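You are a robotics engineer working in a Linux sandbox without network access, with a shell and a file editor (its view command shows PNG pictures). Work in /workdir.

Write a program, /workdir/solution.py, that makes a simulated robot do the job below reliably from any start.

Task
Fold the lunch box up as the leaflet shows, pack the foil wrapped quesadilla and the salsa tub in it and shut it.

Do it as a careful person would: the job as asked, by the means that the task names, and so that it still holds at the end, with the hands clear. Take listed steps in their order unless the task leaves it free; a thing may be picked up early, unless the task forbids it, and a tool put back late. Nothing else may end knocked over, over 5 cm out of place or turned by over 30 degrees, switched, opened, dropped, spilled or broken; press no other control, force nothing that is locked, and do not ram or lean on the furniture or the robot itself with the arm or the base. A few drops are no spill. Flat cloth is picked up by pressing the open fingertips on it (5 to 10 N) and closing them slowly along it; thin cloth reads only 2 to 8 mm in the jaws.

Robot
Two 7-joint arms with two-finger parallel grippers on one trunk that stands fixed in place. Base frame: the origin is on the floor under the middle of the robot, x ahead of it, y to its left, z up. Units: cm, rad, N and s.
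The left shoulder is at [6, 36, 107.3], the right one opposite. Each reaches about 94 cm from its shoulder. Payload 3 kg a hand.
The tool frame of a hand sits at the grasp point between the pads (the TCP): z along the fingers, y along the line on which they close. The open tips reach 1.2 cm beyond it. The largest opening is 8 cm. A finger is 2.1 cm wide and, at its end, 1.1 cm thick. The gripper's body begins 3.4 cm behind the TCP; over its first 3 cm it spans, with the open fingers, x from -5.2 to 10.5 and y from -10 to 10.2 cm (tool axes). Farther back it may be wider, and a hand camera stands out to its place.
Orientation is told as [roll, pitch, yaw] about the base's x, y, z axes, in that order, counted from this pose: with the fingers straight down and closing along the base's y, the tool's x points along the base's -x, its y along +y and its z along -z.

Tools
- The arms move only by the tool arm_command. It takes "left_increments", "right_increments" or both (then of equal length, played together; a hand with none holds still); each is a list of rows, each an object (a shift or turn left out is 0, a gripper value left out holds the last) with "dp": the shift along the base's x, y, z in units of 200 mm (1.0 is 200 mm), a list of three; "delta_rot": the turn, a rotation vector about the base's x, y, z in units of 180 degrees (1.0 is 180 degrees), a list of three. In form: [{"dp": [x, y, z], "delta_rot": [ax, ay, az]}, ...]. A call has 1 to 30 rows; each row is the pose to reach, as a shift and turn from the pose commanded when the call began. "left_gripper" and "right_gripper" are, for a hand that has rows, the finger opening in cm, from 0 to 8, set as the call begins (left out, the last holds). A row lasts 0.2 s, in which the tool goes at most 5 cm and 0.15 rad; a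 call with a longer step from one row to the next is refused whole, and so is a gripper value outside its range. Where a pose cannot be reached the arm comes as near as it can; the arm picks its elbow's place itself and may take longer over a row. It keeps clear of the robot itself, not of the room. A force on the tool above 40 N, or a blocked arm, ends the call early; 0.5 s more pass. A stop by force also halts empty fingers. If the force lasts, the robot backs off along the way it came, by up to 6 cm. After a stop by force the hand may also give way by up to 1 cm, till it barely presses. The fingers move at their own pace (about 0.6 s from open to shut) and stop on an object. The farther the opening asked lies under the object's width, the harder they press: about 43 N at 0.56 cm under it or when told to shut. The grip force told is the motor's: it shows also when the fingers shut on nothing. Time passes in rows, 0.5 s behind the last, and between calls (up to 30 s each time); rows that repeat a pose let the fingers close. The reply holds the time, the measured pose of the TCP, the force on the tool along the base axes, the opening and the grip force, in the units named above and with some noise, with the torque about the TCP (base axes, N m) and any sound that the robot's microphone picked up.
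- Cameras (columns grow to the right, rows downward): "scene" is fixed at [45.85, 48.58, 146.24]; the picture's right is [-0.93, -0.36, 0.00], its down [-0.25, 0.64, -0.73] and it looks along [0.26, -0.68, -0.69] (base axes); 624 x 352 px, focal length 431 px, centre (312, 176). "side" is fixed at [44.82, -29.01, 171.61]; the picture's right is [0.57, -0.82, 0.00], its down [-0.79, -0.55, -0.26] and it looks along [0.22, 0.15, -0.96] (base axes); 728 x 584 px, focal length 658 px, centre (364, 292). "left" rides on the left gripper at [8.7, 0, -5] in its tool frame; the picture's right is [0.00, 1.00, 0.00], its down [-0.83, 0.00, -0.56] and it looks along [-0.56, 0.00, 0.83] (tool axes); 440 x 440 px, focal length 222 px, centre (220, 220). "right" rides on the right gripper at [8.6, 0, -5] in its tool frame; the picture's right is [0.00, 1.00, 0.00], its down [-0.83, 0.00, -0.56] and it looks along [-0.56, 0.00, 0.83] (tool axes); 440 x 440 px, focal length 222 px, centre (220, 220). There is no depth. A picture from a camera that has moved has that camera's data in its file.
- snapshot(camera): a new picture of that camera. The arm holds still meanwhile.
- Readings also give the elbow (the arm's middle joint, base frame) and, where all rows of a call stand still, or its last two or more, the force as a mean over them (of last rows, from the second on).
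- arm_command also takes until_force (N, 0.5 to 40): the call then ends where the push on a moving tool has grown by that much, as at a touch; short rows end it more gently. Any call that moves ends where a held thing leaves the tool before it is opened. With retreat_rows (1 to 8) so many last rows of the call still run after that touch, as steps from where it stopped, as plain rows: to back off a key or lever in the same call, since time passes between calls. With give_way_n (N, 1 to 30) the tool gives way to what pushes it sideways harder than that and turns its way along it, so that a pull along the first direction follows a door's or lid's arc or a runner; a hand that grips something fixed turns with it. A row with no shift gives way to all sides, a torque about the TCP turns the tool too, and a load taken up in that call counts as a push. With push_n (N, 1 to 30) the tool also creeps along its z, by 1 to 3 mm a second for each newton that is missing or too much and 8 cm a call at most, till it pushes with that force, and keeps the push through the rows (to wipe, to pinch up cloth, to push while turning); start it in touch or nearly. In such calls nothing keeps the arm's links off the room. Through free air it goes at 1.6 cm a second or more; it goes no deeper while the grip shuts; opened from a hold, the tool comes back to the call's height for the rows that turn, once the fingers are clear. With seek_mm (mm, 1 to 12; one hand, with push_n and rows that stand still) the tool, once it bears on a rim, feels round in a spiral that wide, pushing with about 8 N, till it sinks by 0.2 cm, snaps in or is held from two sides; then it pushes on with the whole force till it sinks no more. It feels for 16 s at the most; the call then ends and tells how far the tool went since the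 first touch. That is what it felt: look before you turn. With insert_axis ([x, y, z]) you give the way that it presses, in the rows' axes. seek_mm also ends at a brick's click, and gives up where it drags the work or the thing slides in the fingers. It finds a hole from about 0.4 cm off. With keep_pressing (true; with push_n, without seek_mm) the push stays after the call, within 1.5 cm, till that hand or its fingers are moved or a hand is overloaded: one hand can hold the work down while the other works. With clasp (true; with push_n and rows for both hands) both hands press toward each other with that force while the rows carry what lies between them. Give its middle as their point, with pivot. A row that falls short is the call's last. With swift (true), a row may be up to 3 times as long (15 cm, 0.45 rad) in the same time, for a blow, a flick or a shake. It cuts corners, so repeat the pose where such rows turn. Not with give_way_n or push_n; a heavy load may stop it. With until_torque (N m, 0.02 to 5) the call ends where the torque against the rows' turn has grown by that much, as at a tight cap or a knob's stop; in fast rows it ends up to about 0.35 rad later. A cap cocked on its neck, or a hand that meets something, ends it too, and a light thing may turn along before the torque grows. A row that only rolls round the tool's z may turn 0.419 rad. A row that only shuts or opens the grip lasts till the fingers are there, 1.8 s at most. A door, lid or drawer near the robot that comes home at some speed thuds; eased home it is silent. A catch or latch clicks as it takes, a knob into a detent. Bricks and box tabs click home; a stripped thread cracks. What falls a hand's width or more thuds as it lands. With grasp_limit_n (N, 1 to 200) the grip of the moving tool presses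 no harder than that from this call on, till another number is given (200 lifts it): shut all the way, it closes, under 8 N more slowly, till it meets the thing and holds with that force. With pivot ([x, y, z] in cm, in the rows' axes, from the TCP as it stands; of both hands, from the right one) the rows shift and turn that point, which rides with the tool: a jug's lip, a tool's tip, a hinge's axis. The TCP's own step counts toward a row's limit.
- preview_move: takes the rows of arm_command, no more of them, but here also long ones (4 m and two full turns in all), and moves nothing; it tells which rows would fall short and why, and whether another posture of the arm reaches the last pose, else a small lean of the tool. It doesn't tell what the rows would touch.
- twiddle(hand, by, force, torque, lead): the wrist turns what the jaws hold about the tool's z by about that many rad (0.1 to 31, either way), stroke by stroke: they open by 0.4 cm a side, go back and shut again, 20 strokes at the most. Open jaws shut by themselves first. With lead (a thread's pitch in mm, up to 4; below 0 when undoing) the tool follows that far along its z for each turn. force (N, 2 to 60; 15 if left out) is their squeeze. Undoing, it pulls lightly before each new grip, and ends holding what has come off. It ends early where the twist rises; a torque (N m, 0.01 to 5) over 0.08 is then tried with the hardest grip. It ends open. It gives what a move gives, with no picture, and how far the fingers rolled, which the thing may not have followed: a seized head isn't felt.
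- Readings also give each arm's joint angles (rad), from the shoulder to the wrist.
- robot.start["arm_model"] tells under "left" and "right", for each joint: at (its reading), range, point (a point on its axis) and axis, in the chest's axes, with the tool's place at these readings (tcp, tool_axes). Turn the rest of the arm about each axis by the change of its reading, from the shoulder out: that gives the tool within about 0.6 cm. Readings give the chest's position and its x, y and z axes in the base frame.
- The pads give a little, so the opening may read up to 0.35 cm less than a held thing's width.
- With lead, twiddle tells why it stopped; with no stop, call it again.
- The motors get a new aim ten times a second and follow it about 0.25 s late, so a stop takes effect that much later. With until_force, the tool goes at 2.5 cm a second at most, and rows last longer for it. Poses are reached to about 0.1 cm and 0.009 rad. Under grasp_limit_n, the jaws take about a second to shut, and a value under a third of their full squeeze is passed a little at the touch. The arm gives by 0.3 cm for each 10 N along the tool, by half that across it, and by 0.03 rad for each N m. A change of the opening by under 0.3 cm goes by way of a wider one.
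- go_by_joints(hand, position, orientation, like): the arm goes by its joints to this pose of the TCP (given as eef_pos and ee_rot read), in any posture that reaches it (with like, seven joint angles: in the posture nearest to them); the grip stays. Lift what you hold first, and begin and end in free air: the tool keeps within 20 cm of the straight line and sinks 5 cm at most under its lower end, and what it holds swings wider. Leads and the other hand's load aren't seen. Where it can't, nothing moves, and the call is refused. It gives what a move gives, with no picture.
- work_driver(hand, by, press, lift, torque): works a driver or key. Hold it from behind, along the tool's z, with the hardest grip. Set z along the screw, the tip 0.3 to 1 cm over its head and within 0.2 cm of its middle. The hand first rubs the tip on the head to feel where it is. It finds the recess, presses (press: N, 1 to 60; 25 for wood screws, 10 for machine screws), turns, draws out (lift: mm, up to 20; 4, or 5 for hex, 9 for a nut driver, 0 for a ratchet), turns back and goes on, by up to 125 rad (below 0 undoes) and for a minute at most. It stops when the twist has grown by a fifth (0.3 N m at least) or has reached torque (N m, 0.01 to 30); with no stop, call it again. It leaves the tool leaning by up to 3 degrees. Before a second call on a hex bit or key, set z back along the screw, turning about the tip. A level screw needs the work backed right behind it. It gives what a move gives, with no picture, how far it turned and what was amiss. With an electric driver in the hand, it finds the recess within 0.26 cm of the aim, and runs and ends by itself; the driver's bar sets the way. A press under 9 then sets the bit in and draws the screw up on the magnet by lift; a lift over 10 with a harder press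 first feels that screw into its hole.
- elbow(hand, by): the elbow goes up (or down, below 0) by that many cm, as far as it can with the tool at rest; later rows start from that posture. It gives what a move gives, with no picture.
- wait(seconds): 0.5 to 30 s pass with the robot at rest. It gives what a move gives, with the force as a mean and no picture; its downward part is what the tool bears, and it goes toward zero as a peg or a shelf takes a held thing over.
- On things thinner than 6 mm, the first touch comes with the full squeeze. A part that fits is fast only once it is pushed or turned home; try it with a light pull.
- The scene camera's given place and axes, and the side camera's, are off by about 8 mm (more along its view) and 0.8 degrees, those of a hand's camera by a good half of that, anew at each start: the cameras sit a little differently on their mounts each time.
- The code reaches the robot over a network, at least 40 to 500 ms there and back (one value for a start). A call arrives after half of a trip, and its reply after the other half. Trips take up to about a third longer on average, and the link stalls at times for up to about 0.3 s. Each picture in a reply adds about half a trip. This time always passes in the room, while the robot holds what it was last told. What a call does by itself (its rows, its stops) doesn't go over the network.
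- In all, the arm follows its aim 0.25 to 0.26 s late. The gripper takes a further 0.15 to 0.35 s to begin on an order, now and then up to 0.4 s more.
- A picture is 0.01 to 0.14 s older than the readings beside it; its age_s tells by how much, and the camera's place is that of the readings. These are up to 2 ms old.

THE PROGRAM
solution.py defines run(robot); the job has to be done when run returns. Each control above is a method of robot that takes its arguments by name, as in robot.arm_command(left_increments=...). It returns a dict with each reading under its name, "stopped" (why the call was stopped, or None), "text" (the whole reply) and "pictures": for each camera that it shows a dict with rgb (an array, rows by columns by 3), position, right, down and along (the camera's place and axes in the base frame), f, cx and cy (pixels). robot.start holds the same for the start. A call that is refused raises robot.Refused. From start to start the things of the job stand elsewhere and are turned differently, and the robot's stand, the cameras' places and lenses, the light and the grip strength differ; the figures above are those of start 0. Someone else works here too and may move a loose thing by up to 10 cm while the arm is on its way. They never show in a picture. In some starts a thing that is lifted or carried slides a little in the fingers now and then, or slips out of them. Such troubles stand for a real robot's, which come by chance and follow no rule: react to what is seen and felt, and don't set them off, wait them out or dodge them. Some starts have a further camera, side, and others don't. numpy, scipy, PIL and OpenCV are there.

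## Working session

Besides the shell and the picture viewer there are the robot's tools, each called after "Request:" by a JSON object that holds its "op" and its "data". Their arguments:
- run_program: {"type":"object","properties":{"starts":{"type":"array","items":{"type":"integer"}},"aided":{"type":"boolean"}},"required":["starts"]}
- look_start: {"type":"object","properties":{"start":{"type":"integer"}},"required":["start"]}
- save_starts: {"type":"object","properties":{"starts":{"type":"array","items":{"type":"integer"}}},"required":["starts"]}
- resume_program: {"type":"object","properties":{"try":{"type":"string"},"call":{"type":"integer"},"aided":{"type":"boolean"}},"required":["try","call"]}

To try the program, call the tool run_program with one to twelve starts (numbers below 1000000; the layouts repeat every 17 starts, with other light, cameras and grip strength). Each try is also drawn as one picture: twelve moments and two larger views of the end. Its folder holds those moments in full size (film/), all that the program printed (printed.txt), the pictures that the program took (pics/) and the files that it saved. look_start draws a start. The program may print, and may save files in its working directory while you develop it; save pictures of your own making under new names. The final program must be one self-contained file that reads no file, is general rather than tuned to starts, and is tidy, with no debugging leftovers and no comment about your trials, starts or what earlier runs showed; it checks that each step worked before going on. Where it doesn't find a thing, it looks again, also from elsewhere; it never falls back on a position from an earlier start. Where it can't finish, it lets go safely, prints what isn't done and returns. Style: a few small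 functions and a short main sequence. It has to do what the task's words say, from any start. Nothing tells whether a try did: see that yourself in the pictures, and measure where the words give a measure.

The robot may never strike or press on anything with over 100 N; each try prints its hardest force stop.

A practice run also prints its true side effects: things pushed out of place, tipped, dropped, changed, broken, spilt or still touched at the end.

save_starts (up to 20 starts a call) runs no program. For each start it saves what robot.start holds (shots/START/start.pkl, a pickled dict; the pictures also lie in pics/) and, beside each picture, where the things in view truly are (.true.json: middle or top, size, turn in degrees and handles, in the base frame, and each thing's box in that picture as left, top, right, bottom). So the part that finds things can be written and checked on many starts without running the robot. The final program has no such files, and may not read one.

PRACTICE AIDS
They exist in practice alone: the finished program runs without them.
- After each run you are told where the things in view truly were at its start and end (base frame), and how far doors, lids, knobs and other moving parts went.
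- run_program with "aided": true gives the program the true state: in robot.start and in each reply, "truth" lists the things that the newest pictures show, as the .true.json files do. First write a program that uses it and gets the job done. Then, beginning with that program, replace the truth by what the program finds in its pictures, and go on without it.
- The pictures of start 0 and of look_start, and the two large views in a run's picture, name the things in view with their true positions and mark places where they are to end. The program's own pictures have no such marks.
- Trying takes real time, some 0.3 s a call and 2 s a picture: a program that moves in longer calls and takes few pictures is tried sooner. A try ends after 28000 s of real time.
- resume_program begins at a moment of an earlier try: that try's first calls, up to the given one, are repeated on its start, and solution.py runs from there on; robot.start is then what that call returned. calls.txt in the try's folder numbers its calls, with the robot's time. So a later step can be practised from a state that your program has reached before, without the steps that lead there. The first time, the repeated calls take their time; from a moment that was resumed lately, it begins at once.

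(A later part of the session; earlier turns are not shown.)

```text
start 125: the program ran to its end; ended at 743 s after 461 calls; force stops 0; side effects: none; picture: runs/119_start125/film.png
truly, at the start (base frame, cm): lunch box middle [42.9, -1.3, 74.1], turned -84.0 degrees; foil wrapped quesadilla middle [42.5, -31.4, 74.8], turned 116.0 degrees; lunch box inside top [43.3, -1.3, 74.3], turned -84.0 degrees; salsa tub middle [51.9, -25.3, 75.0], turned -7.0 degrees; lunch box left lid wing middle [57.3, 9.4, 74.1], turned to 0.0 degrees (shut 90.0, open 0.0); lunch box lid middle [58.2, 0.4, 74.1], turned to -0.0 degrees (shut 90.0, open 0.0); lunch box tuck flap middle [65.4, 1.2, 74.1], turned to -0.0 degrees (shut 90.0, open 0.0); lunch box left back ear middle [49.3, 9.7, 74.1], turned to 0.0 degrees (shut 90.0, open 0.0); lunch box leaflet middle [81.8, -0.1, 87.3], turned -73.0 degrees; lunch box back wall middle [50.6, -0.5, 74.1], turned to -0.0 degrees (shut 90.0, open 0.0); red lid middle [55.6, 26.2, 75.2], turned 90.0 degrees; lunch box left outer wall middle [41.7, 9.5, 74.1], turned to -0.0 degrees (shut 90.0, open 0.0); lunch box right lid wing middle [59.3, -8.6, 74.1], turned to 0.0 degrees (shut 90.0, open 0.0); lunch box left wall top middle [41.3, 12.4, 74.1], turned to 0.0 degrees (shut 90.0, open 0.0); green lid middle [46.8, 26.2, 75.2], turned 90.0 degrees; lunch box left inner wall middle [41.0, 15.2, 74.1], turned to 0.0 degrees (shut 90.0, open 0.0)
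truly, at the end (base frame, cm): lunch box middle [48.6, -5.3, 74.1], turned -89.0 degrees; foil wrapped quesadilla middle [48.6, -7.6, 75.1], turned -178.0 degrees; lunch box inside top [49.0, -5.3, 74.3], turned -89.0 degrees; salsa tub middle [47.5, -2.6, 75.3], turned -5.0 degrees; lunch box lid middle [48.7, -5.3, 79.0], turned to 92.6 degrees (shut 90.0, open 0.0); lunch box right wall top middle [48.8, -13.3, 79.2], turned to 90.8 degrees (shut 90.0, open 0.0); lunch box left wall top middle [48.4, 2.7, 79.2], turned to 93.5 degrees (shut 90.0, open 0.0); lunch box right lid wing middle [48.9, -12.1, 77.2], turned to 103.2 degrees (shut 90.0, open 0.0); lunch box back wall middle [53.8, -5.2, 76.7], turned to 90.0 degrees (shut 90.0, open 0.0); lunch box right inner wall middle [48.7, -12.9, 76.7], turned to 88.4 degrees (shut 90.0, open 0.0); lunch box right outer wall middle [48.8, -13.6, 76.7], turned to 89.4 degrees (shut 90.0, open 0.0); lunch box right back ear middle [51.7, -13.2, 76.6], turned to 89.4 degrees (shut 90.0, open 0.0); lunch box tuck flap middle [43.6, -5.4, 76.6], turned to 86.7 degrees (shut 90.0, open 0.0); lunch box left lid wing middle [48.6, 1.5, 77.2], turned to 103.3 degrees (shut 90.0, open 0.0); lunch box front wall middle [43.2, -5.4, 76.7], turned to 86.5 degrees (shut 90.0, open 0.0); lunch box right front ear middle [45.6, -13.4, 76.7], turned to 89.4 degrees (shut 90.0, open 0.0)
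truly, parts that move: lunch box left lid wing turns from 90 (shut) to 0 (open) degrees: 0 at the start, 0 to 172 on the way, 103.3 at the end; lunch box lid turns from 90 (shut) to 0 (open) degrees: -0 at the start, -0.4 to 92.6 on the way, 92.6 at the end; lunch box tuck flap turns from 90 (shut) to 0 (open) degrees: -0 at the start, -0 to 111.8 on the way, 86.7 at the end; lunch box left back ear turns from 90 (shut) to 0 (open) degrees: 0 at the start, -2.9 to 161.3 on the way, 89.4 at the end; lunch box back wall turns from 90 (shut) to 0 (open) degrees: -0 at the start, -0 to 137.5 on the way, 90 at the end; lunch box left outer wall turns from 90 (shut) to 0 (open) degrees: -0 at the start, -0 to 90.5 on the way, 89.4 at the end; lunch box right lid wing turns from 90 (shut) to 0 (open) degrees: 0 at the start, 0 to 172 on the way, 103.2 at the end; lunch box left wall top turns from 90 (shut) to 0 (open) degrees: 0 at the start, -0.2 to 97.5 on the way, 93.5 at the end
The lunch box is folded, packed and shut.
```

```bash
cd /workdir && ./mk2.sh src/a_core.py src/b_sight.py src/c_job.py src/d_steps.py; cp solution.py final_120.py; wc solution.py; grep -n -i "probe\|truth\|truebox\|open(" solution.py | head; grep FAILED runs/119_start11[48]/log.txt; ls runs | tail -15
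```

```text
 1469  8333 67094 solution.py
runs/119_start114/log.txt:   FAILED check:2 stopped in row 6 (right hand): the force on the tool changed by as much as was asked; the commanded pose now lies on the row's line, as far along as the tool got
runs/119_start114/log.txt:   FAILED check:2 the salsa tub slipped out
runs/119_start118/log.txt:   FAILED check:2 the quesadilla slipped out
116_start109
117_start109
118_start109
119_start114
119_start115
119_start116
119_start117
119_start118
119_start119
119_start120
119_start121
119_start122
119_start123
119_start124
119_start125
```

Request:
{"op": "run_program", "data": {"starts": [126,127,128,129,130,131,132,133,134,135,136,137]}}

```text
start 126: the program ran to its end; ended at 715 s after 435 calls; force stops 0; side effects: none; picture: runs/120_start126/film.png
truly, at the start (base frame, cm): lunch box middle [38.1, -20.1, 74.1], turned -79.0 degrees; foil wrapped quesadilla middle [51.6, -40.3, 74.8], turned -141.0 degrees; lunch box inside top [38.5, -20.0, 74.3], turned -79.0 degrees; salsa tub middle [36.2, -51.5, 75.0], turned -162.0 degrees; lunch box left lid wing middle [51.6, -8.2, 74.1], turned to 0.0 degrees (shut 90.0, open 0.0); lunch box right inner wall middle [41.4, -36.4, 74.1], turned to 0.0 degrees (shut 90.0, open 0.0); lunch box leaflet middle [75.2, -2.0, 87.3], turned -74.0 degrees; lunch box right front ear middle [32.6, -31.7, 74.1], turned to -0.0 degrees (shut 90.0, open 0.0); lunch box left back ear middle [43.7, -8.5, 74.1], turned to 0.0 degrees (shut 90.0, open 0.0); lunch box right wall top middle [40.8, -33.6, 74.1], turned to 0.0 degrees (shut 90.0, open 0.0); lunch box right outer wall middle [40.3, -30.8, 74.1], turned to -0.0 degrees (shut 90.0, open 0.0); lunch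 box lid middle [53.3, -17.1, 74.1], turned to -0.0 degrees (shut 90.0, open 0.0); lunch box tuck flap middle [60.4, -15.7, 74.1], turned to -0.0 degrees (shut 90.0, open 0.0); lunch box left wall top middle [35.4, -6.6, 74.1], turned to 0.0 degrees (shut 90.0, open 0.0); lunch box left inner wall middle [34.9, -3.8, 74.1], turned to 0.0 degrees (shut 90.0, open 0.0); lunch box left outer wall middle [36.0, -9.4, 74.1], turned to -0.0 degrees (shut 90.0, open 0.0)
truly, at the end (base frame, cm): lunch box middle [48.7, -5.1, 74.1], turned -88.0 degrees; foil wrapped quesadilla middle [48.7, -7.3, 75.1], turned -177.0 degrees; lunch box inside top [49.1, -5.1, 74.3], turned -88.0 degrees; salsa tub middle [47.7, -2.5, 75.3], turned -88.0 degrees; lunch box lid middle [49.1, -5.1, 79.0], turned to 94.9 degrees (shut 90.0, open 0.0); lunch box right wall top middle [49.0, -13.1, 79.2], turned to 90.8 degrees (shut 90.0, open 0.0); lunch box right lid wing middle [49.3, -11.9, 77.2], turned to 103.2 degrees (shut 90.0, open 0.0); lunch box left wall top middle [48.4, 2.9, 79.2], turned to 93.8 degrees (shut 90.0, open 0.0); lunch box back wall middle [54.1, -4.9, 76.7], turned to 87.7 degrees (shut 90.0, open 0.0); lunch box right inner wall middle [49.0, -12.7, 76.7], turned to 88.4 degrees (shut 90.0, open 0.0); lunch box right back ear middle [52.1, -13.0, 76.7], turned to 89.4 degrees (shut 90.0, open 0.0); lunch box right outer wall middle [49.0, -13.5, 76.7], turned to 89.4 degrees (shut 90.0, open 0.0); lunch box tuck flap middle [43.9, -5.3, 76.6], turned to 84.0 degrees (shut 90.0, open 0.0); lunch box left lid wing middle [48.8, 1.7, 77.2], turned to 103.3 degrees (shut 90.0, open 0.0); lunch box right front ear middle [45.9, -13.2, 76.7], turned to 89.4 degrees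 (shut 90.0, open 0.0); lunch box front wall middle [43.3, -5.3, 76.7], turned to 86.6 degrees (shut 90.0, open 0.0)
truly, parts that move: lunch box left lid wing turns from 90 (shut) to 0 (open) degrees: 0 at the start, 0 to 172 on the way, 103.3 at the end; lunch box right inner wall turns from 90 (shut) to 0 (open) degrees: 0 at the start, 0 to 110.7 on the way, 88.4 at the end; lunch box right front ear turns from 90 (shut) to 0 (open) degrees: -0 at the start, -0 to 164.4 on the way, 89.4 at the end; lunch box left back ear turns from 90 (shut) to 0 (open) degrees: 0 at the start, -3.1 to 162.3 on the way, 89.4 at the end; lunch box right wall top turns from 90 (shut) to 0 (open) degrees: 0 at the start, 0 to 92.7 on the way, 90.8 at the end; lunch box right outer wall turns from 90 (shut) to 0 (open) degrees: -0 at the start, -0 to 90.5 on the way, 89.4 at the end; lunch box lid turns from 90 (shut) to 0 (open) degrees: -0 at the start, -0.3 to 95 on the way, 94.9 at the end; lunch box tuck flap turns from 90 (shut) to 0 (open) degrees: -0 at the start, -0 to 108.3 on the way, 84 at the end
The lunch box is folded, packed and shut.

start 127: the program ran to its end; ended at 768 s after 462 calls; force stops 0; side effects: none; picture: runs/120_start127/film.png
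truly, at the start (base frame, cm): lunch box middle [50.5, -14.7, 74.1], turned -134.0 degrees; foil wrapped quesadilla middle [41.9, -39.8, 74.8], turned 109.0 degrees; lunch box inside top [50.8, -15.0, 74.3], turned -134.0 degrees; salsa tub middle [47.0, -58.0, 75.0], turned -121.0 degrees; lunch box left inner wall middle [62.0, -2.7, 74.1], turned to 0.0 degrees (shut 90.0, open 0.0); lunch box left wall top middle [60.0, -4.8, 74.1], turned to 0.0 degrees (shut 90.0, open 0.0); lunch box left outer wall middle [58.0, -6.9, 74.1], turned to -0.0 degrees (shut 90.0, open 0.0); lunch box left front ear middle [52.0, -2.0, 74.1], turned to -0.0 degrees (shut 90.0, open 0.0); lunch box left back ear middle [63.1, -12.6, 74.1], turned to 0.0 degrees (shut 90.0, open 0.0); lunch box front wall middle [44.9, -9.4, 74.1], turned to 0.0 degrees (shut 90.0, open 0.0); red lid middle [55.6, 16.2, 75.2], turned 90.0 degrees; lunch box back wall middle [56.1, -20.1, 74.1], turned to -0.0 degrees (shut 90.0, open 0.0); lunch box left lid wing middle [68.0, -18.9, 74.1], turned to 0.0 degrees (shut 90.0, open 0.0); lunch box leaflet middle [83.1, -15.2, 87.3], turned -78.0 degrees; green lid middle [46.8, 16.2, 75.2], turned 90.0 degrees; lunch box lid middle [61.7, -25.4, 74.1], turned to -0.0 degrees (shut 90.0, open 0.0)
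truly, at the end (base frame, cm): lunch box middle [48.6, -5.3, 74.1], turned -87.0 degrees; foil wrapped quesadilla middle [48.7, -7.4, 75.1], turned -176.0 degrees; lunch box inside top [49.0, -5.3, 74.3], turned -87.0 degrees; salsa tub middle [47.4, -2.9, 75.3], turned -63.0 degrees; lunch box lid middle [49.0, -5.3, 79.0], turned to 95.5 degrees (shut 90.0, open 0.0); lunch box right wall top middle [48.9, -13.4, 79.3], turned to 90.1 degrees (shut 90.0, open 0.0); lunch box right lid wing middle [49.3, -12.1, 77.2], turned to 103.3 degrees (shut 90.0, open 0.0); lunch box left wall top middle [48.2, 2.7, 79.2], turned to 93.2 degrees (shut 90.0, open 0.0); lunch box back wall middle [53.9, -5.1, 76.7], turned to 87.1 degrees (shut 90.0, open 0.0); lunch box right inner wall middle [48.9, -13.0, 76.7], turned to 89.1 degrees (shut 90.0, open 0.0); lunch box right back ear middle [52.0, -13.2, 76.7], turned to 89.4 degrees (shut 90.0, open 0.0); lunch box right outer wall middle [48.9, -13.7, 76.7], turned to 89.4 degrees (shut 90.0, open 0.0); lunch box tuck flap middle [43.8, -5.6, 76.6], turned to 83.3 degrees (shut 90.0, open 0.0); lunch box left lid wing middle [48.6, 1.4, 77.2], turned to 103.2 degrees (shut 90.0, open 0.0); lunch box right front ear middle [45.8, -13.5, 76.7], turned to 89.4 degrees (shut 90.0, open 0.0); lunch box front wall middle [43.1, -5.6, 76.7], turned to 86.2 degrees (shut 90.0, open 0.0)
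truly, parts that move: lunch box left inner wall turns from 90 (shut) to 0 (open) degrees: 0 at the start, 0 to 110.2 on the way, 85.9 at the end; lunch box left wall top turns from 90 (shut) to 0 (open) degrees: 0 at the start, -0.2 to 97.3 on the way, 93.2 at the end; lunch box left outer wall turns from 90 (shut) to 0 (open) degrees: -0 at the start, -0.1 to 90.5 on the way, 89.4 at the end; lunch box left front ear turns from 90 (shut) to 0 (open) degrees: -0 at the start, -0.4 to 165.3 on the way, 89.4 at the end; lunch box left back ear turns from 90 (shut) to 0 (open) degrees: 0 at the start, -2.9 to 158.7 on the way, 89.4 at the end; lunch box front wall turns from 90 (shut) to 0 (open) degrees: 0 at the start, 0 to 101 on the way, 86.2 at the end; lunch box back wall turns from 90 (shut) to 0 (open) degrees: -0 at the start, -0 to 137.5 on the way, 87.1 at the end; lunch box left lid wing turns from 90 (shut) to 0 (open) degrees: 0 at the start, 0 to 172 on the way, 103.2 at the end
The lunch box is folded, packed and shut.

start 128: the program ran to its end; ended at 934 s after 492 calls; force stops 0; side effects: none; picture: runs/120_start128/film.png
truly, at the start (base frame, cm): lunch box middle [46.2, -4.6, 74.1], turned 165.0 degrees; foil wrapped quesadilla middle [49.2, -40.2, 74.8], turned -174.0 degrees; lunch box inside top [46.1, -5.0, 74.3], turned 165.0 degrees; salsa tub middle [39.8, -37.4, 75.0], turned 174.0 degrees; lunch box tuck flap middle [40.2, -26.5, 74.1], turned to -0.0 degrees (shut 90.0, open 0.0); lunch box front wall middle [48.3, 2.9, 74.1], turned to 0.0 degrees (shut 90.0, open 0.0); lunch box left front ear middle [58.2, 0.0, 74.1], turned to -0.0 degrees (shut 90.0, open 0.0); lunch box left outer wall middle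 [56.7, -7.5, 74.1], turned to -0.0 degrees (shut 90.0, open 0.0); lunch box back wall middle [44.1, -12.1, 74.1], turned to -0.0 degrees (shut 90.0, open 0.0); lunch box lid middle [42.1, -19.5, 74.1], turned to -0.0 degrees (shut 90.0, open 0.0); lunch box right front ear middle [38.4, 5.5, 74.1], turned to -0.0 degrees (shut 90.0, open 0.0); lunch box right outer wall middle [35.7, -1.7, 74.1], turned to -0.0 degrees (shut 90.0, open 0.0); lunch box left wall top middle [59.5, -8.3, 74.1], turned to 0.0 degrees (shut 90.0, open 0.0); lunch box left back ear middle [54.1, -14.7, 74.1], turned to 0.0 degrees (shut 90.0, open 0.0); lunch box left lid wing middle [50.8, -22.0, 74.1], turned to 0.0 degrees (shut 90.0, open 0.0); lunch box right lid wing middle [33.4, -17.2, 74.1], turned to 0.0 degrees (shut 90.0, open 0.0)
truly, at the end (base frame, cm): lunch box middle [48.8, -5.3, 74.1], turned -87.0 degrees; foil wrapped quesadilla middle [48.9, -7.4, 75.1], turned -176.0 degrees; lunch box inside top [49.2, -5.3, 74.3], turned -87.0 degrees; salsa tub middle [48.1, -2.9, 75.3], turned 155.0 degrees; lunch box lid middle [48.8, -5.3, 79.0], turned to 91.1 degrees (shut 90.0, open 0.0); lunch box right wall top middle [49.1, -13.3, 79.3], turned to 89.2 degrees (shut 90.0, open 0.0); lunch box right lid wing middle [49.1, -12.1, 77.2], turned to 103.2 degrees (shut 90.0, open 0.0); lunch box left wall top middle [48.4, 2.7, 79.2], turned to 93.0 degrees (shut 90.0, open 0.0); lunch box back wall middle [54.0, -5.1, 76.7], turned to 91.5 degrees (shut 90.0, open 0.0); lunch box right inner wall middle [49.1, -12.9, 76.8], turned to 90.0 degrees (shut 90.0, open 0.0); lunch box right outer wall middle [49.2, -13.6, 76.7], turned to 89.4 degrees (shut 90.0, open 0.0);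 lunch box right back ear middle [52.0, -13.2, 76.5], turned to 89.5 degrees (shut 90.0, open 0.0); lunch box tuck flap middle [43.8, -5.5, 76.6], turned to 88.3 degrees (shut 90.0, open 0.0); lunch box front wall middle [43.4, -5.5, 76.7], turned to 86.7 degrees (shut 90.0, open 0.0); lunch box right front ear middle [46.0, -13.4, 76.7], turned to 89.4 degrees (shut 90.0, open 0.0); lunch box left lid wing middle [48.5, 1.5, 77.2], turned to 103.3 degrees (shut 90.0, open 0.0)
truly, parts that move: lunch box tuck flap turns from 90 (shut) to 0 (open) degrees: -0 at the start, -0 to 112.5 on the way, 88.3 at the end; lunch box front wall turns from 90 (shut) to 0 (open) degrees: 0 at the start, -0.1 to 100.4 on the way, 86.7 at the end; lunch box left front ear turns from 90 (shut) to 0 (open) degrees: -0 at the start, -0.3 to 163.8 on the way, 89.4 at the end; lunch box left outer wall turns from 90 (shut) to 0 (open) degrees: -0 at the start, -0.2 to 90.5 on the way, 89.5 at the end; lunch box back wall turns from 90 (shut) to 0 (open) degrees: -0 at the start, -0.1 to 137.4 on the way, 91.5 at the end; lunch box lid turns from 90 (shut) to 0 (open) degrees: -0 at the start, -0.6 to 91.1 on the way, 91.1 at the end; lunch box right front ear turns from 90 (shut) to 0 (open) degrees: -0 at the start, -0 to 163.4 on the way, 89.4 at the end; lunch box right outer wall turns from 90 (shut) to 0 (open) degrees: -0 at the start, -0.1 to 90.5 on the way, 89.4 at the end
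The lunch box is folded, packed and shut.

start 129: the program ran to its end; ended at 786 s after 468 calls; force stops 0; side effects: none; picture: runs/120_start129/film.png
truly, at the start (base frame, cm): lunch box middle [53.8, -22.2, 74.1], turned -13.0 degrees; foil wrapped quesadilla middle [48.8, -44.0, 74.8], turned -19.0 degrees; lunch box inside top [53.9, -21.9, 74.3], turned -13.0 degrees; salsa tub middle [38.9, -34.1, 75.0], turned 96.0 degrees; lunch box left lid wing middle [48.6, -5.0, 74.1], turned to 0.0 degrees (shut 90.0, open 0.0); lunch box left back ear middle [45.6, -12.4, 74.1], turned to 0.0 degrees (shut 90.0, open 0.0); lunch box lid middle [57.4, -7.2, 74.1], turned to -0.0 degrees (shut 90.0, open 0.0); lunch box tuck flap middle [59.0, -0.1, 74.1], turned to -0.0 degrees (shut 90.0, open 0.0); lunch box back wall middle [55.6, -14.6, 74.1], turned to -0.0 degrees (shut 90.0, open 0.0); lunch box left front ear middle [42.1, -27.3, 74.1], turned to -0.0 degrees (shut 90.0, open 0.0); lunch box left outer wall middle [43.2, -19.7, 74.1], turned to -0.0 degrees (shut 90.0, open 0.0); lunch box left wall top middle [40.4, -19.1, 74.1], turned to 0.0 degrees (shut 90.0, open 0.0); lunch box left inner wall middle [37.6, -18.4, 74.1], turned to 0.0 degrees (shut 90.0, open 0.0); lunch box right lid wing middle [66.2, -9.2, 74.1], turned to 0.0 degrees (shut 90.0, open 0.0); lunch box front wall middle [52.0, -29.8, 74.1], turned to 0.0 degrees (shut 90.0, open 0.0); lunch box right back ear middle [65.6, -17.1, 74.1], turned to 0.0 degrees (shut 90.0, open 0.0)
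truly, at the end (base frame, cm): lunch box middle [48.7, -5.5, 74.1], turned -87.0 degrees; foil wrapped quesadilla middle [48.7, -7.5, 75.1], turned 3.0 degrees; lunch box inside top [49.1, -5.5, 74.3], turned -87.0 degrees; salsa tub middle [47.6, -2.9, 75.3], turned 102.0 degrees; lunch box lid middle [48.8, -5.5, 79.0], turned to 92.4 degrees (shut 90.0, open 0.0); lunch box right wall top middle [49.1, -13.5, 79.2], turned to 91.2 degrees (shut 90.0, open 0.0); lunch box left wall top middle [48.3, 2.5, 79.2], turned to 93.6 degrees (shut 90.0, open 0.0); lunch box right lid wing middle [49.1, -12.3, 77.2], turned to 103.3 degrees (shut 90.0, open 0.0); lunch box back wall middle [53.9, -5.3, 76.7], turned to 90.2 degrees (shut 90.0, open 0.0); lunch box right inner wall middle [49.1, -13.2, 76.7], turned to 88.0 degrees (shut 90.0, open 0.0); lunch box right outer wall middle [49.1, -13.9, 76.7], turned to 89.4 degrees (shut 90.0, open 0.0); lunch box right back ear middle [52.0, -13.4, 76.6], turned to 89.4 degrees (shut 90.0, open 0.0); lunch box tuck flap middle [43.7, -5.8, 76.6], turned to 86.8 degrees (shut 90.0, open 0.0); lunch box front wall middle [43.3, -5.8, 76.7], turned to 86.9 degrees (shut 90.0, open 0.0); lunch box left lid wing middle [48.5, 1.2, 77.2], turned to 103.3 degrees (shut 90.0, open 0.0); lunch box right front ear middle [46.0, -13.7, 76.7], turned to 89.4 degrees (shut 90.0, open 0.0)
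truly, parts that move: lunch box left lid wing turns from 90 (shut) to 0 (open) degrees: 0 at the start, 0 to 172 on the way, 103.3 at the end; lunch box left back ear turns from 90 (shut) to 0 (open) degrees: 0 at the start, -3 to 160.5 on the way, 89.4 at the end; lunch box lid turns from 90 (shut) to 0 (open) degrees: -0 at the start, -0.2 to 92.5 on the way, 92.4 at the end; lunch box tuck flap turns from 90 (shut) to 0 (open) degrees: -0 at the start, -0 to 113.1 on the way, 86.8 at the end; lunch box back wall turns from 90 (shut) to 0 (open) degrees: -0 at the start, -0 to 137.8 on the way, 90.2 at the end; lunch box left front ear turns from 90 (shut) to 0 (open) degrees: -0 at the start, -0.2 to 164 on the way, 89.4 at the end; lunch box left outer wall turns from 90 (shut) to 0 (open) degrees: -0 at the start, -0.1 to 90.5 on the way, 89.4 at the end; lunch box left wall top turns from 90 (shut) to 0 (open) degrees: 0 at the start, -0.2 to 98 on the way, 93.6 at the end
The lunch box is folded, packed and shut.

start 130: the program ran to its end; ended at 790 s after 440 calls; force stops 0; side effects: none; picture: runs/120_start130/film.png
truly, at the start (base frame, cm): lunch box middle [54.4, -9.3, 74.1], turned -123.0 degrees; foil wrapped quesadilla middle [51.4, -39.4, 74.8], turned -102.0 degrees; lunch box inside top [54.7, -9.5, 74.3], turned -123.0 degrees; salsa tub middle [49.0, -55.0, 75.0], turned -123.0 degrees; lunch box left inner wall middle [63.6, 4.6, 74.1], turned to 0.0 degrees (shut 90.0, open 0.0); lunch box left wall top middle [62.0, 2.2, 74.1], turned to 0.0 degrees (shut 90.0, open 0.0); lunch box left outer wall middle [60.4, -0.2, 74.1], turned to -0.0 degrees (shut 90.0, open 0.0); lunch box left back ear middle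 [66.5, -5.0, 74.1], turned to 0.0 degrees (shut 90.0, open 0.0); lunch box left front ear middle [53.7, 3.5, 74.1], turned to -0.0 degrees (shut 90.0, open 0.0); red lid middle [65.6, 16.2, 75.2], turned 90.0 degrees; lunch box left lid wing middle [72.4, -10.3, 74.1], turned to 0.0 degrees (shut 90.0, open 0.0); green lid middle [56.8, 16.2, 75.2], turned 90.0 degrees; lunch box back wall middle [60.9, -13.6, 74.1], turned to -0.0 degrees (shut 90.0, open 0.0); lunch box front wall middle [47.9, -5.0, 74.1], turned to 0.0 degrees (shut 90.0, open 0.0); lunch box lid middle [67.3, -17.8, 74.1], turned to -0.0 degrees (shut 90.0, open 0.0); sour cream cup middle [65.6, 24.8, 75.7], turned 90.0 degrees
truly, at the end (base frame, cm): lunch box middle [49.0, -5.4, 74.1], turned -87.0 degrees; foil wrapped quesadilla middle [49.3, -7.7, 75.1], turned -175.0 degrees; lunch box inside top [49.4, -5.3, 74.3], turned -87.0 degrees; salsa tub middle [48.3, -2.9, 75.3], turned -58.0 degrees; lunch box lid middle [49.3, -5.4, 79.0], turned to 94.0 degrees (shut 90.0, open 0.0); lunch box right wall top middle [49.4, -13.4, 79.3], turned to 90.1 degrees (shut 90.0, open 0.0); lunch box right lid wing middle [49.6, -12.1, 77.2], turned to 103.3 degrees (shut 90.0, open 0.0); lunch box left wall top middle [48.6, 2.6, 79.2], turned to 95.0 degrees (shut 90.0, open 0.0); lunch box back wall middle [54.3, -5.1, 76.7], turned to 88.5 degrees (shut 90.0, open 0.0); lunch box right inner wall middle [49.4, -13.0, 76.7], turned to 89.1 degrees (shut 90.0, open 0.0); lunch box right back ear middle [52.5, -13.2, 76.6], turned to 89.4 degrees (shut 90.0, open 0.0); lunch box right outer wall middle [49.5, -13.7, 76.7], turned to 89.4 degrees (shut 90.0, open 0.0); lunch box tuck flap middle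 [44.2, -5.6, 76.6], turned to 85.0 degrees (shut 90.0, open 0.0); lunch box right front ear middle [46.3, -13.5, 76.7], turned to 89.4 degrees (shut 90.0, open 0.0); lunch box front wall middle [43.6, -5.6, 76.7], turned to 86.8 degrees (shut 90.0, open 0.0); lunch box left lid wing middle [49.0, 1.4, 77.2], turned to 103.3 degrees (shut 90.0, open 0.0)
truly, parts that move: lunch box left inner wall turns from 90 (shut) to 0 (open) degrees: 0 at the start, 0 to 109.6 on the way, 85.3 at the end; lunch box left wall top turns from 90 (shut) to 0 (open) degrees: 0 at the start, -0.2 to 98.6 on the way, 95 at the end; lunch box left outer wall turns from 90 (shut) to 0 (open) degrees: -0 at the start, -0 to 90.5 on the way, 89.5 at the end; lunch box left back ear turns from 90 (shut) to 0 (open) degrees: 0 at the start, -2.9 to 162.3 on the way, 89.4 at the end; lunch box left front ear turns from 90 (shut) to 0 (open) degrees: -0 at the start, -0.4 to 165.9 on the way, 89.4 at the end; lunch box left lid wing turns from 90 (shut) to 0 (open) degrees: 0 at the start, 0 to 172 on the way, 103.3 at the end; lunch box back wall turns from 90 (shut) to 0 (open) degrees: -0 at the start, -0 to 137.6 on the way, 88.5 at the end; lunch box front wall turns from 90 (shut) to 0 (open) degrees: 0 at the start, 0 to 100.8 on the way, 86.8 at the end
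The lunch box is folded, packed and shut.

start 131: the program ran to its end; ended at 813 s after 450 calls; force stops 0; side effects: none; picture: runs/120_start131/film.png
truly, at the start (base frame, cm): lunch box middle [48.9, -0.8, 74.1], turned -123.0 degrees; foil wrapped quesadilla middle [49.1, -41.9, 74.8], turned 27.0 degrees; lunch box inside top [49.2, -1.0, 74.3], turned -123.0 degrees; salsa tub middle [51.5, -23.0, 75.0], turned -61.0 degrees; lunch box front wall middle [42.4, 3.5, 74.1], turned to 0.0 degrees (shut 90.0, open 0.0); lunch box left outer wall middle [54.8, 8.4, 74.1], turned to -0.0 degrees (shut 90.0, open 0.0); lunch box left front ear middle [48.1, 12.0, 74.1], turned to -0.0 degrees (shut 90.0, open 0.0); lunch box left wall top middle [56.4, 10.8, 74.1], turned to 0.0 degrees (shut 90.0, open 0.0); lunch box back wall middle [55.4, -5.0, 74.1], turned to -0.0 degrees (shut 90.0, open 0.0); lunch box left back ear middle [60.9, 3.6, 74.1], turned to 0.0 degrees (shut 90.0, open 0.0); lunch box left inner wall middle [58.0, 13.1, 74.1], turned to 0.0 degrees (shut 90.0, open 0.0); lunch box right front ear middle [36.8, -5.1, 74.1], turned to -0.0 degrees (shut 90.0, open 0.0); lunch box right outer wall middle [42.9, -9.9, 74.1], turned to -0.0 degrees (shut 90.0, open 0.0); lunch box right back ear middle [49.7, -13.5, 74.1], turned to 0.0 degrees (shut 90.0, open 0.0); lunch box right wall top middle [41.3, -12.3, 74.1], turned to 0.0 degrees (shut 90.0, open 0.0); lunch box lid middle [61.8, -9.2, 74.1], turned to -0.0 degrees (shut 90.0, open 0.0)
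truly, at the end (base frame, cm): lunch box middle [48.8, -4.9, 74.1], turned -88.0 degrees; foil wrapped quesadilla middle [48.9, -6.9, 75.1], turned 2.0 degrees; lunch box inside top [49.2, -4.9, 74.3], turned -88.0 degrees; salsa tub middle [48.0, -2.4, 75.3], turned -57.0 degrees; lunch box lid middle [49.0, -4.9, 79.0], turned to 93.1 degrees (shut 90.0, open 0.0); lunch box right wall top middle [49.1, -12.9, 79.3], turned to 89.8 degrees (shut 90.0, open 0.0); lunch box right lid wing middle [49.2, -11.7, 77.2], turned to 103.3 degrees (shut 90.0, open 0.0); lunch box left wall top middle [48.6, 3.1, 79.2], turned to 93.6 degrees (shut 90.0, open 0.0); lunch box back wall middle [54.1, -4.8, 76.7], turned to 89.5 degrees (shut 90.0, open 0.0); lunch box right inner wall middle [49.1, -12.6, 76.8], turned to 89.4 degrees (shut 90.0, open 0.0); lunch box right back ear middle [52.1, -12.8, 76.6], turned to 89.4 degrees (shut 90.0, open 0.0); lunch box right outer wall middle [49.1, -13.3, 76.7], turned to 89.4 degrees (shut 90.0, open 0.0); lunch box tuck flap middle [43.9, -5.1, 76.6], turned to 86.0 degrees (shut 90.0, open 0.0); lunch box left lid wing middle [48.8, 1.9, 77.2], turned to 103.3 degrees (shut 90.0, open 0.0); lunch box front wall middle [43.4, -5.1, 76.7], turned to 86.0 degrees (shut 90.0, open 0.0); lunch box left inner wall middle [48.6, 2.7, 76.7], turned to 85.6 degrees (shut 90.0, open 0.0)
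truly, parts that move: lunch box front wall turns from 90 (shut) to 0 (open) degrees: 0 at the start, 0 to 100.3 on the way, 86 at the end; lunch box left outer wall turns from 90 (shut) to 0 (open) degrees: -0 at the start, -0.2 to 90.5 on the way, 89.4 at the end; lunch box left front ear turns from 90 (shut) to 0 (open) degrees: -0 at the start, -0.4 to 166.7 on the way, 89.4 at the end; lunch box left wall top turns from 90 (shut) to 0 (open) degrees: 0 at the start, -0.2 to 98.7 on the way, 93.6 at the end; lunch box back wall turns from 90 (shut) to 0 (open) degrees: -0 at the start, -0 to 137.7 on the way, 89.5 at the end; lunch box left back ear turns from 90 (shut) to 0 (open) degrees: 0 at the start, -3 to 160.9 on the way, 89.4 at the end; lunch box left inner wall turns from 90 (shut) to 0 (open) degrees: 0 at the start, 0 to 106.4 on the way, 85.6 at the end; lunch box right front ear turns from 90 (shut) to 0 (open) degrees: -0 at the start, -0 to 169.1 on the way, 89.4 at the end
The lunch box is folded, packed and shut.

start 132: the program ran to its end; ended at 767 s after 460 calls; force stops 0; side effects: none; picture: runs/120_start132/film.png
truly, at the start (base frame, cm): lunch box middle [65.9, -20.0, 74.1], turned 32.0 degrees; foil wrapped quesadilla middle [51.9, -44.6, 74.8], turned -39.0 degrees; lunch box inside top [65.7, -19.6, 74.3], turned 32.0 degrees; salsa tub middle [60.6, -43.4, 75.0], turned -2.0 degrees; lunch box right lid wing middle [65.4, -2.0, 74.1], turned to 0.0 degrees (shut 90.0, open 0.0); lunch box right back ear middle [70.6, -8.0, 74.1], turned to 0.0 degrees (shut 90.0, open 0.0); lunch box lid middle [57.8, -6.9, 74.1], turned to -0.0 degrees (shut 90.0, open 0.0); lunch box tuck flap middle [53.9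, -0.7, 74.1], turned to -0.0 degrees (shut 90.0, open 0.0); lunch box back wall middle [61.8, -13.3, 74.1], turned to -0.0 degrees (shut 90.0, open 0.0); red lid middle [65.6, 16.2, 75.2], turned 90.0 degrees; lunch box left inner wall middle [51.8, -28.8, 74.1], turned to 0.0 degrees (shut 90.0, open 0.0); green lid middle [56.8, 16.2, 75.2], turned 90.0 degrees; lunch box right outer wall middle [75.2, -14.2, 74.1], turned to -0.0 degrees (shut 90.0, open 0.0); lunch box right wall top middle [77.6, -12.7, 74.1], turned to 0.0 degrees (shut 90.0, open 0.0); lunch box left wall top middle [54.2, -27.3, 74.1], turned to 0.0 degrees (shut 90.0, open 0.0); lunch box right inner wall middle [80.0, -11.2, 74.1], turned to 0.0 degrees (shut 90.0, open 0.0)
truly, at the end (base frame, cm): lunch box middle [48.7, -5.2, 74.1], turned -87.0 degrees; foil wrapped quesadilla middle [48.8, -7.1, 75.1], turned 3.0 degrees; lunch box inside top [49.1, -5.2, 74.3], turned -87.0 degrees; salsa tub middle [47.9, -2.7, 75.3], turned 3.0 degrees; lunch box lid middle [49.0, -5.2, 79.0], turned to 94.2 degrees (shut 90.0, open 0.0); lunch box right wall top middle [49.1, -13.3, 79.3], turned to 90.0 degrees (shut 90.0, open 0.0); lunch box right lid wing middle [49.4, -12.0, 77.2], turned to 103.2 degrees (shut 90.0, open 0.0); lunch box left wall top middle [48.4, 2.8, 79.2], turned to 93.5 degrees (shut 90.0, open 0.0); lunch box back wall middle [54.1, -5.0, 76.7], turned to 88.4 degrees (shut 90.0, open 0.0); lunch box right inner wall middle [49.1, -12.9, 76.8], turned to 89.2 degrees (shut 90.0, open 0.0); lunch box right back ear middle [52.2, -13.1, 76.6], turned to 89.4 degrees (shut 90.0, open 0.0); lunch box right outer wall middle [49.2, -13.6, 76.7], turned to 89.4 degrees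 (shut 90.0, open 0.0); lunch box tuck flap middle [43.9, -5.5, 76.6], turned to 84.8 degrees (shut 90.0, open 0.0); lunch box left lid wing middle [48.7, 1.6, 77.2], turned to 103.3 degrees (shut 90.0, open 0.0); lunch box right front ear middle [46.0, -13.4, 76.7], turned to 89.4 degrees (shut 90.0, open 0.0); lunch box front wall middle [43.3, -5.5, 76.7], turned to 86.1 degrees (shut 90.0, open 0.0)
truly, parts that move: lunch box right lid wing turns from 90 (shut) to 0 (open) degrees: 0 at the start, 0 to 172 on the way, 103.2 at the end; lunch box right back ear turns from 90 (shut) to 0 (open) degrees: 0 at the start, -1.2 to 152 on the way, 89.4 at the end; lunch box lid turns from 90 (shut) to 0 (open) degrees: -0 at the start, -0.8 to 94.2 on the way, 94.2 at the end; lunch box tuck flap turns from 90 (shut) to 0 (open) degrees: -0 at the start, -0 to 107.8 on the way, 84.8 at the end; lunch box back wall turns from 90 (shut) to 0 (open) degrees: -0 at the start, -0 to 137.7 on the way, 88.4 at the end; lunch box left inner wall turns from 90 (shut) to 0 (open) degrees: 0 at the start, 0 to 108.4 on the way, 85.7 at the end; lunch box right outer wall turns from 90 (shut) to 0 (open) degrees: -0 at the start, -0 to 90.5 on the way, 89.4 at the end; lunch box right wall top turns from 90 (shut) to 0 (open) degrees: 0 at the start, 0 to 92 on the way, 90 at the end
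The lunch box is folded, packed and shut.

start 133: the program ran to its end; ended at 745 s after 461 calls; force stops 0; side effects: none; picture: runs/120_start133/film.png
truly, at the start (base frame, cm): lunch box middle [46.8, -7.0, 74.1], turned -74.0 degrees; foil wrapped quesadilla middle [40.9, -37.6, 74.8], turned -6.0 degrees; lunch box inside top [47.2, -6.9, 74.3], turned -74.0 degrees; salsa tub middle [51.3, -33.1, 75.0], turned -116.0 degrees; lunch box left back ear middle [51.3, 5.0, 74.1], turned to 0.0 degrees (shut 90.0, open 0.0); lunch box left lid wing middle [59.3, 6.0, 74.1], turned to 0.0 degrees (shut 90.0, open 0.0); lunch box back wall middle [54.3, -4.8, 74.1], turned to -0.0 degrees (shut 90.0, open 0.0); lunch box left outer wall middle [43.8, 3.5, 74.1], turned to -0.0 degrees (shut 90.0, open 0.0); lunch box lid middle [61.7, -2.7, 74.1], turned to -0.0 degrees (shut 90.0, open 0.0); lunch box left wall top middle [43.0, 6.3, 74.1], turned to 0.0 degrees (shut 90.0, open 0.0); lunch box left inner wall middle [42.2, 9.0, 74.1], turned to 0.0 degrees (shut 90.0, open 0.0); lunch box tuck flap middle [68.6, -0.7, 74.1], turned to -0.0 degrees (shut 90.0, open 0.0); red lid middle [50.6, 21.2, 75.2], turned 90.0 degrees; lunch box left front ear middle [36.6, 0.8, 74.1], turned to -0.0 degrees (shut 90.0, open 0.0); lunch box right lid wing middle [64.3, -11.3, 74.1], turned to 0.0 degrees (shut 90.0, open 0.0); lunch box right back ear middle [57.0, -14.7, 74.1], turned to 0.0 degrees (shut 90.0, open 0.0)
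truly, at the end (base frame, cm): lunch box middle [49.1, -5.3, 74.1], turned -86.0 degrees; foil wrapped quesadilla middle [49.5, -7.2, 75.1], turned 3.0 degrees; lunch box inside top [49.5, -5.3, 74.3], turned -86.0 degrees; salsa tub middle [48.5, -2.8, 75.3], turned -113.0 degrees; lunch box lid middle [49.2, -5.3, 79.0], turned to 92.3 degrees (shut 90.0, open 0.0); lunch box right wall top middle [49.6, -13.3, 79.3], turned to 89.8 degrees (shut 90.0, open 0.0); lunch box right lid wing middle [49.6, -12.1, 77.2], turned to 103.2 degrees (shut 90.0, open 0.0); lunch box left wall top middle [48.6, 2.7, 79.2], turned to 93.3 degrees (shut 90.0, open 0.0); lunch box back wall middle [54.3, -5.0, 76.7], turned to 90.3 degrees (shut 90.0, open 0.0); lunch box right inner wall middle [49.6, -13.0, 76.8], turned to 89.4 degrees (shut 90.0, open 0.0); lunch box right outer wall middle [49.6, -13.7, 76.7], turned to 89.4 degrees (shut 90.0, open 0.0); lunch box right back ear middle [52.5, -13.1, 76.6], turned to 89.4 degrees (shut 90.0, open 0.0); lunch box tuck flap middle [44.2, -5.6, 76.6], turned to 86.9 degrees (shut 90.0, open 0.0); lunch box front wall middle [43.7, -5.7, 76.7], turned to 86.8 degrees (shut 90.0, open 0.0); lunch box right front ear middle [46.5, -13.5, 76.7], turned to 89.4 degrees (shut 90.0, open 0.0); lunch box left lid wing middle [48.8, 1.5, 77.2], turned to 103.3 degrees (shut 90.0, open 0.0)
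truly, parts that move: lunch box left back ear turns from 90 (shut) to 0 (open) degrees: 0 at the start, -3 to 161.6 on the way, 89.4 at the end; lunch box left lid wing turns from 90 (shut) to 0 (open) degrees: 0 at the start, -1.2 to 172 on the way, 103.3 at the end; lunch box back wall turns from 90 (shut) to 0 (open) degrees: -0 at the start, -0 to 137.7 on the way, 90.3 at the end; lunch box left outer wall turns from 90 (shut) to 0 (open) degrees: -0 at the start, -0.1 to 90.5 on the way, 89.4 at the end; lunch box lid turns from 90 (shut) to 0 (open) degrees: -0 at the start, -0.5 to 92.4 on the way, 92.3 at the end; lunch box left wall top turns from 90 (shut) to 0 (open) degrees: 0 at the start, -0.3 to 98.7 on the way, 93.3 at the end; lunch box left inner wall turns from 90 (shut) to 0 (open) degrees: 0 at the start, 0 to 109 on the way, 85.9 at the end; lunch box tuck flap turns from 90 (shut) to 0 (open) degrees: -0 at the start, -0 to 112 on the way, 86.9 at the end
The lunch box is folded, packed and shut.

start 134: the program ran to its end; ended at 799 s after 477 calls; force stops 0; side effects: none; picture: runs/120_start134/film.png
truly, at the start (base frame, cm): lunch box middle [61.4, -16.3, 74.1], turned 15.0 degrees; foil wrapped quesadilla middle [46.3, -39.7, 74.8], turned 166.0 degrees; lunch box inside top [61.3, -15.9, 74.3], turned 15.0 degrees; salsa tub middle [57.3, -42.5, 75.0], turned 18.0 degrees; lunch box tuck flap middle [55.5, 5.7, 74.1], turned to -0.0 degrees (shut 90.0, open 0.0); lunch box lid middle [57.4, -1.4, 74.1], turned to -0.0 degrees (shut 90.0, open 0.0); lunch box left lid wing middle [48.6, -3.6, 74.1], turned to 0.0 degrees (shut 90.0, open 0.0); lunch box right lid wing middle [66.1, 1.1, 74.1], turned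 to 0.0 degrees (shut 90.0, open 0.0); lunch box back wall middle [59.4, -8.7, 74.1], turned to -0.0 degrees (shut 90.0, open 0.0); green lid middle [56.8, 16.2, 75.2], turned 90.0 degrees; lunch box left back ear middle [49.5, -11.6, 74.1], turned to 0.0 degrees (shut 90.0, open 0.0); white lid middle [48.0, 16.2, 75.2], turned 90.0 degrees; lunch box right back ear middle [69.3, -6.2, 74.1], turned to 0.0 degrees (shut 90.0, open 0.0); red lid middle [65.6, 16.2, 75.2], turned 90.0 degrees; salsa cup middle [56.8, 24.8, 75.7], turned 90.0 degrees; lunch box left outer wall middle [50.9, -19.1, 74.1], turned to -0.0 degrees (shut 90.0, open 0.0)
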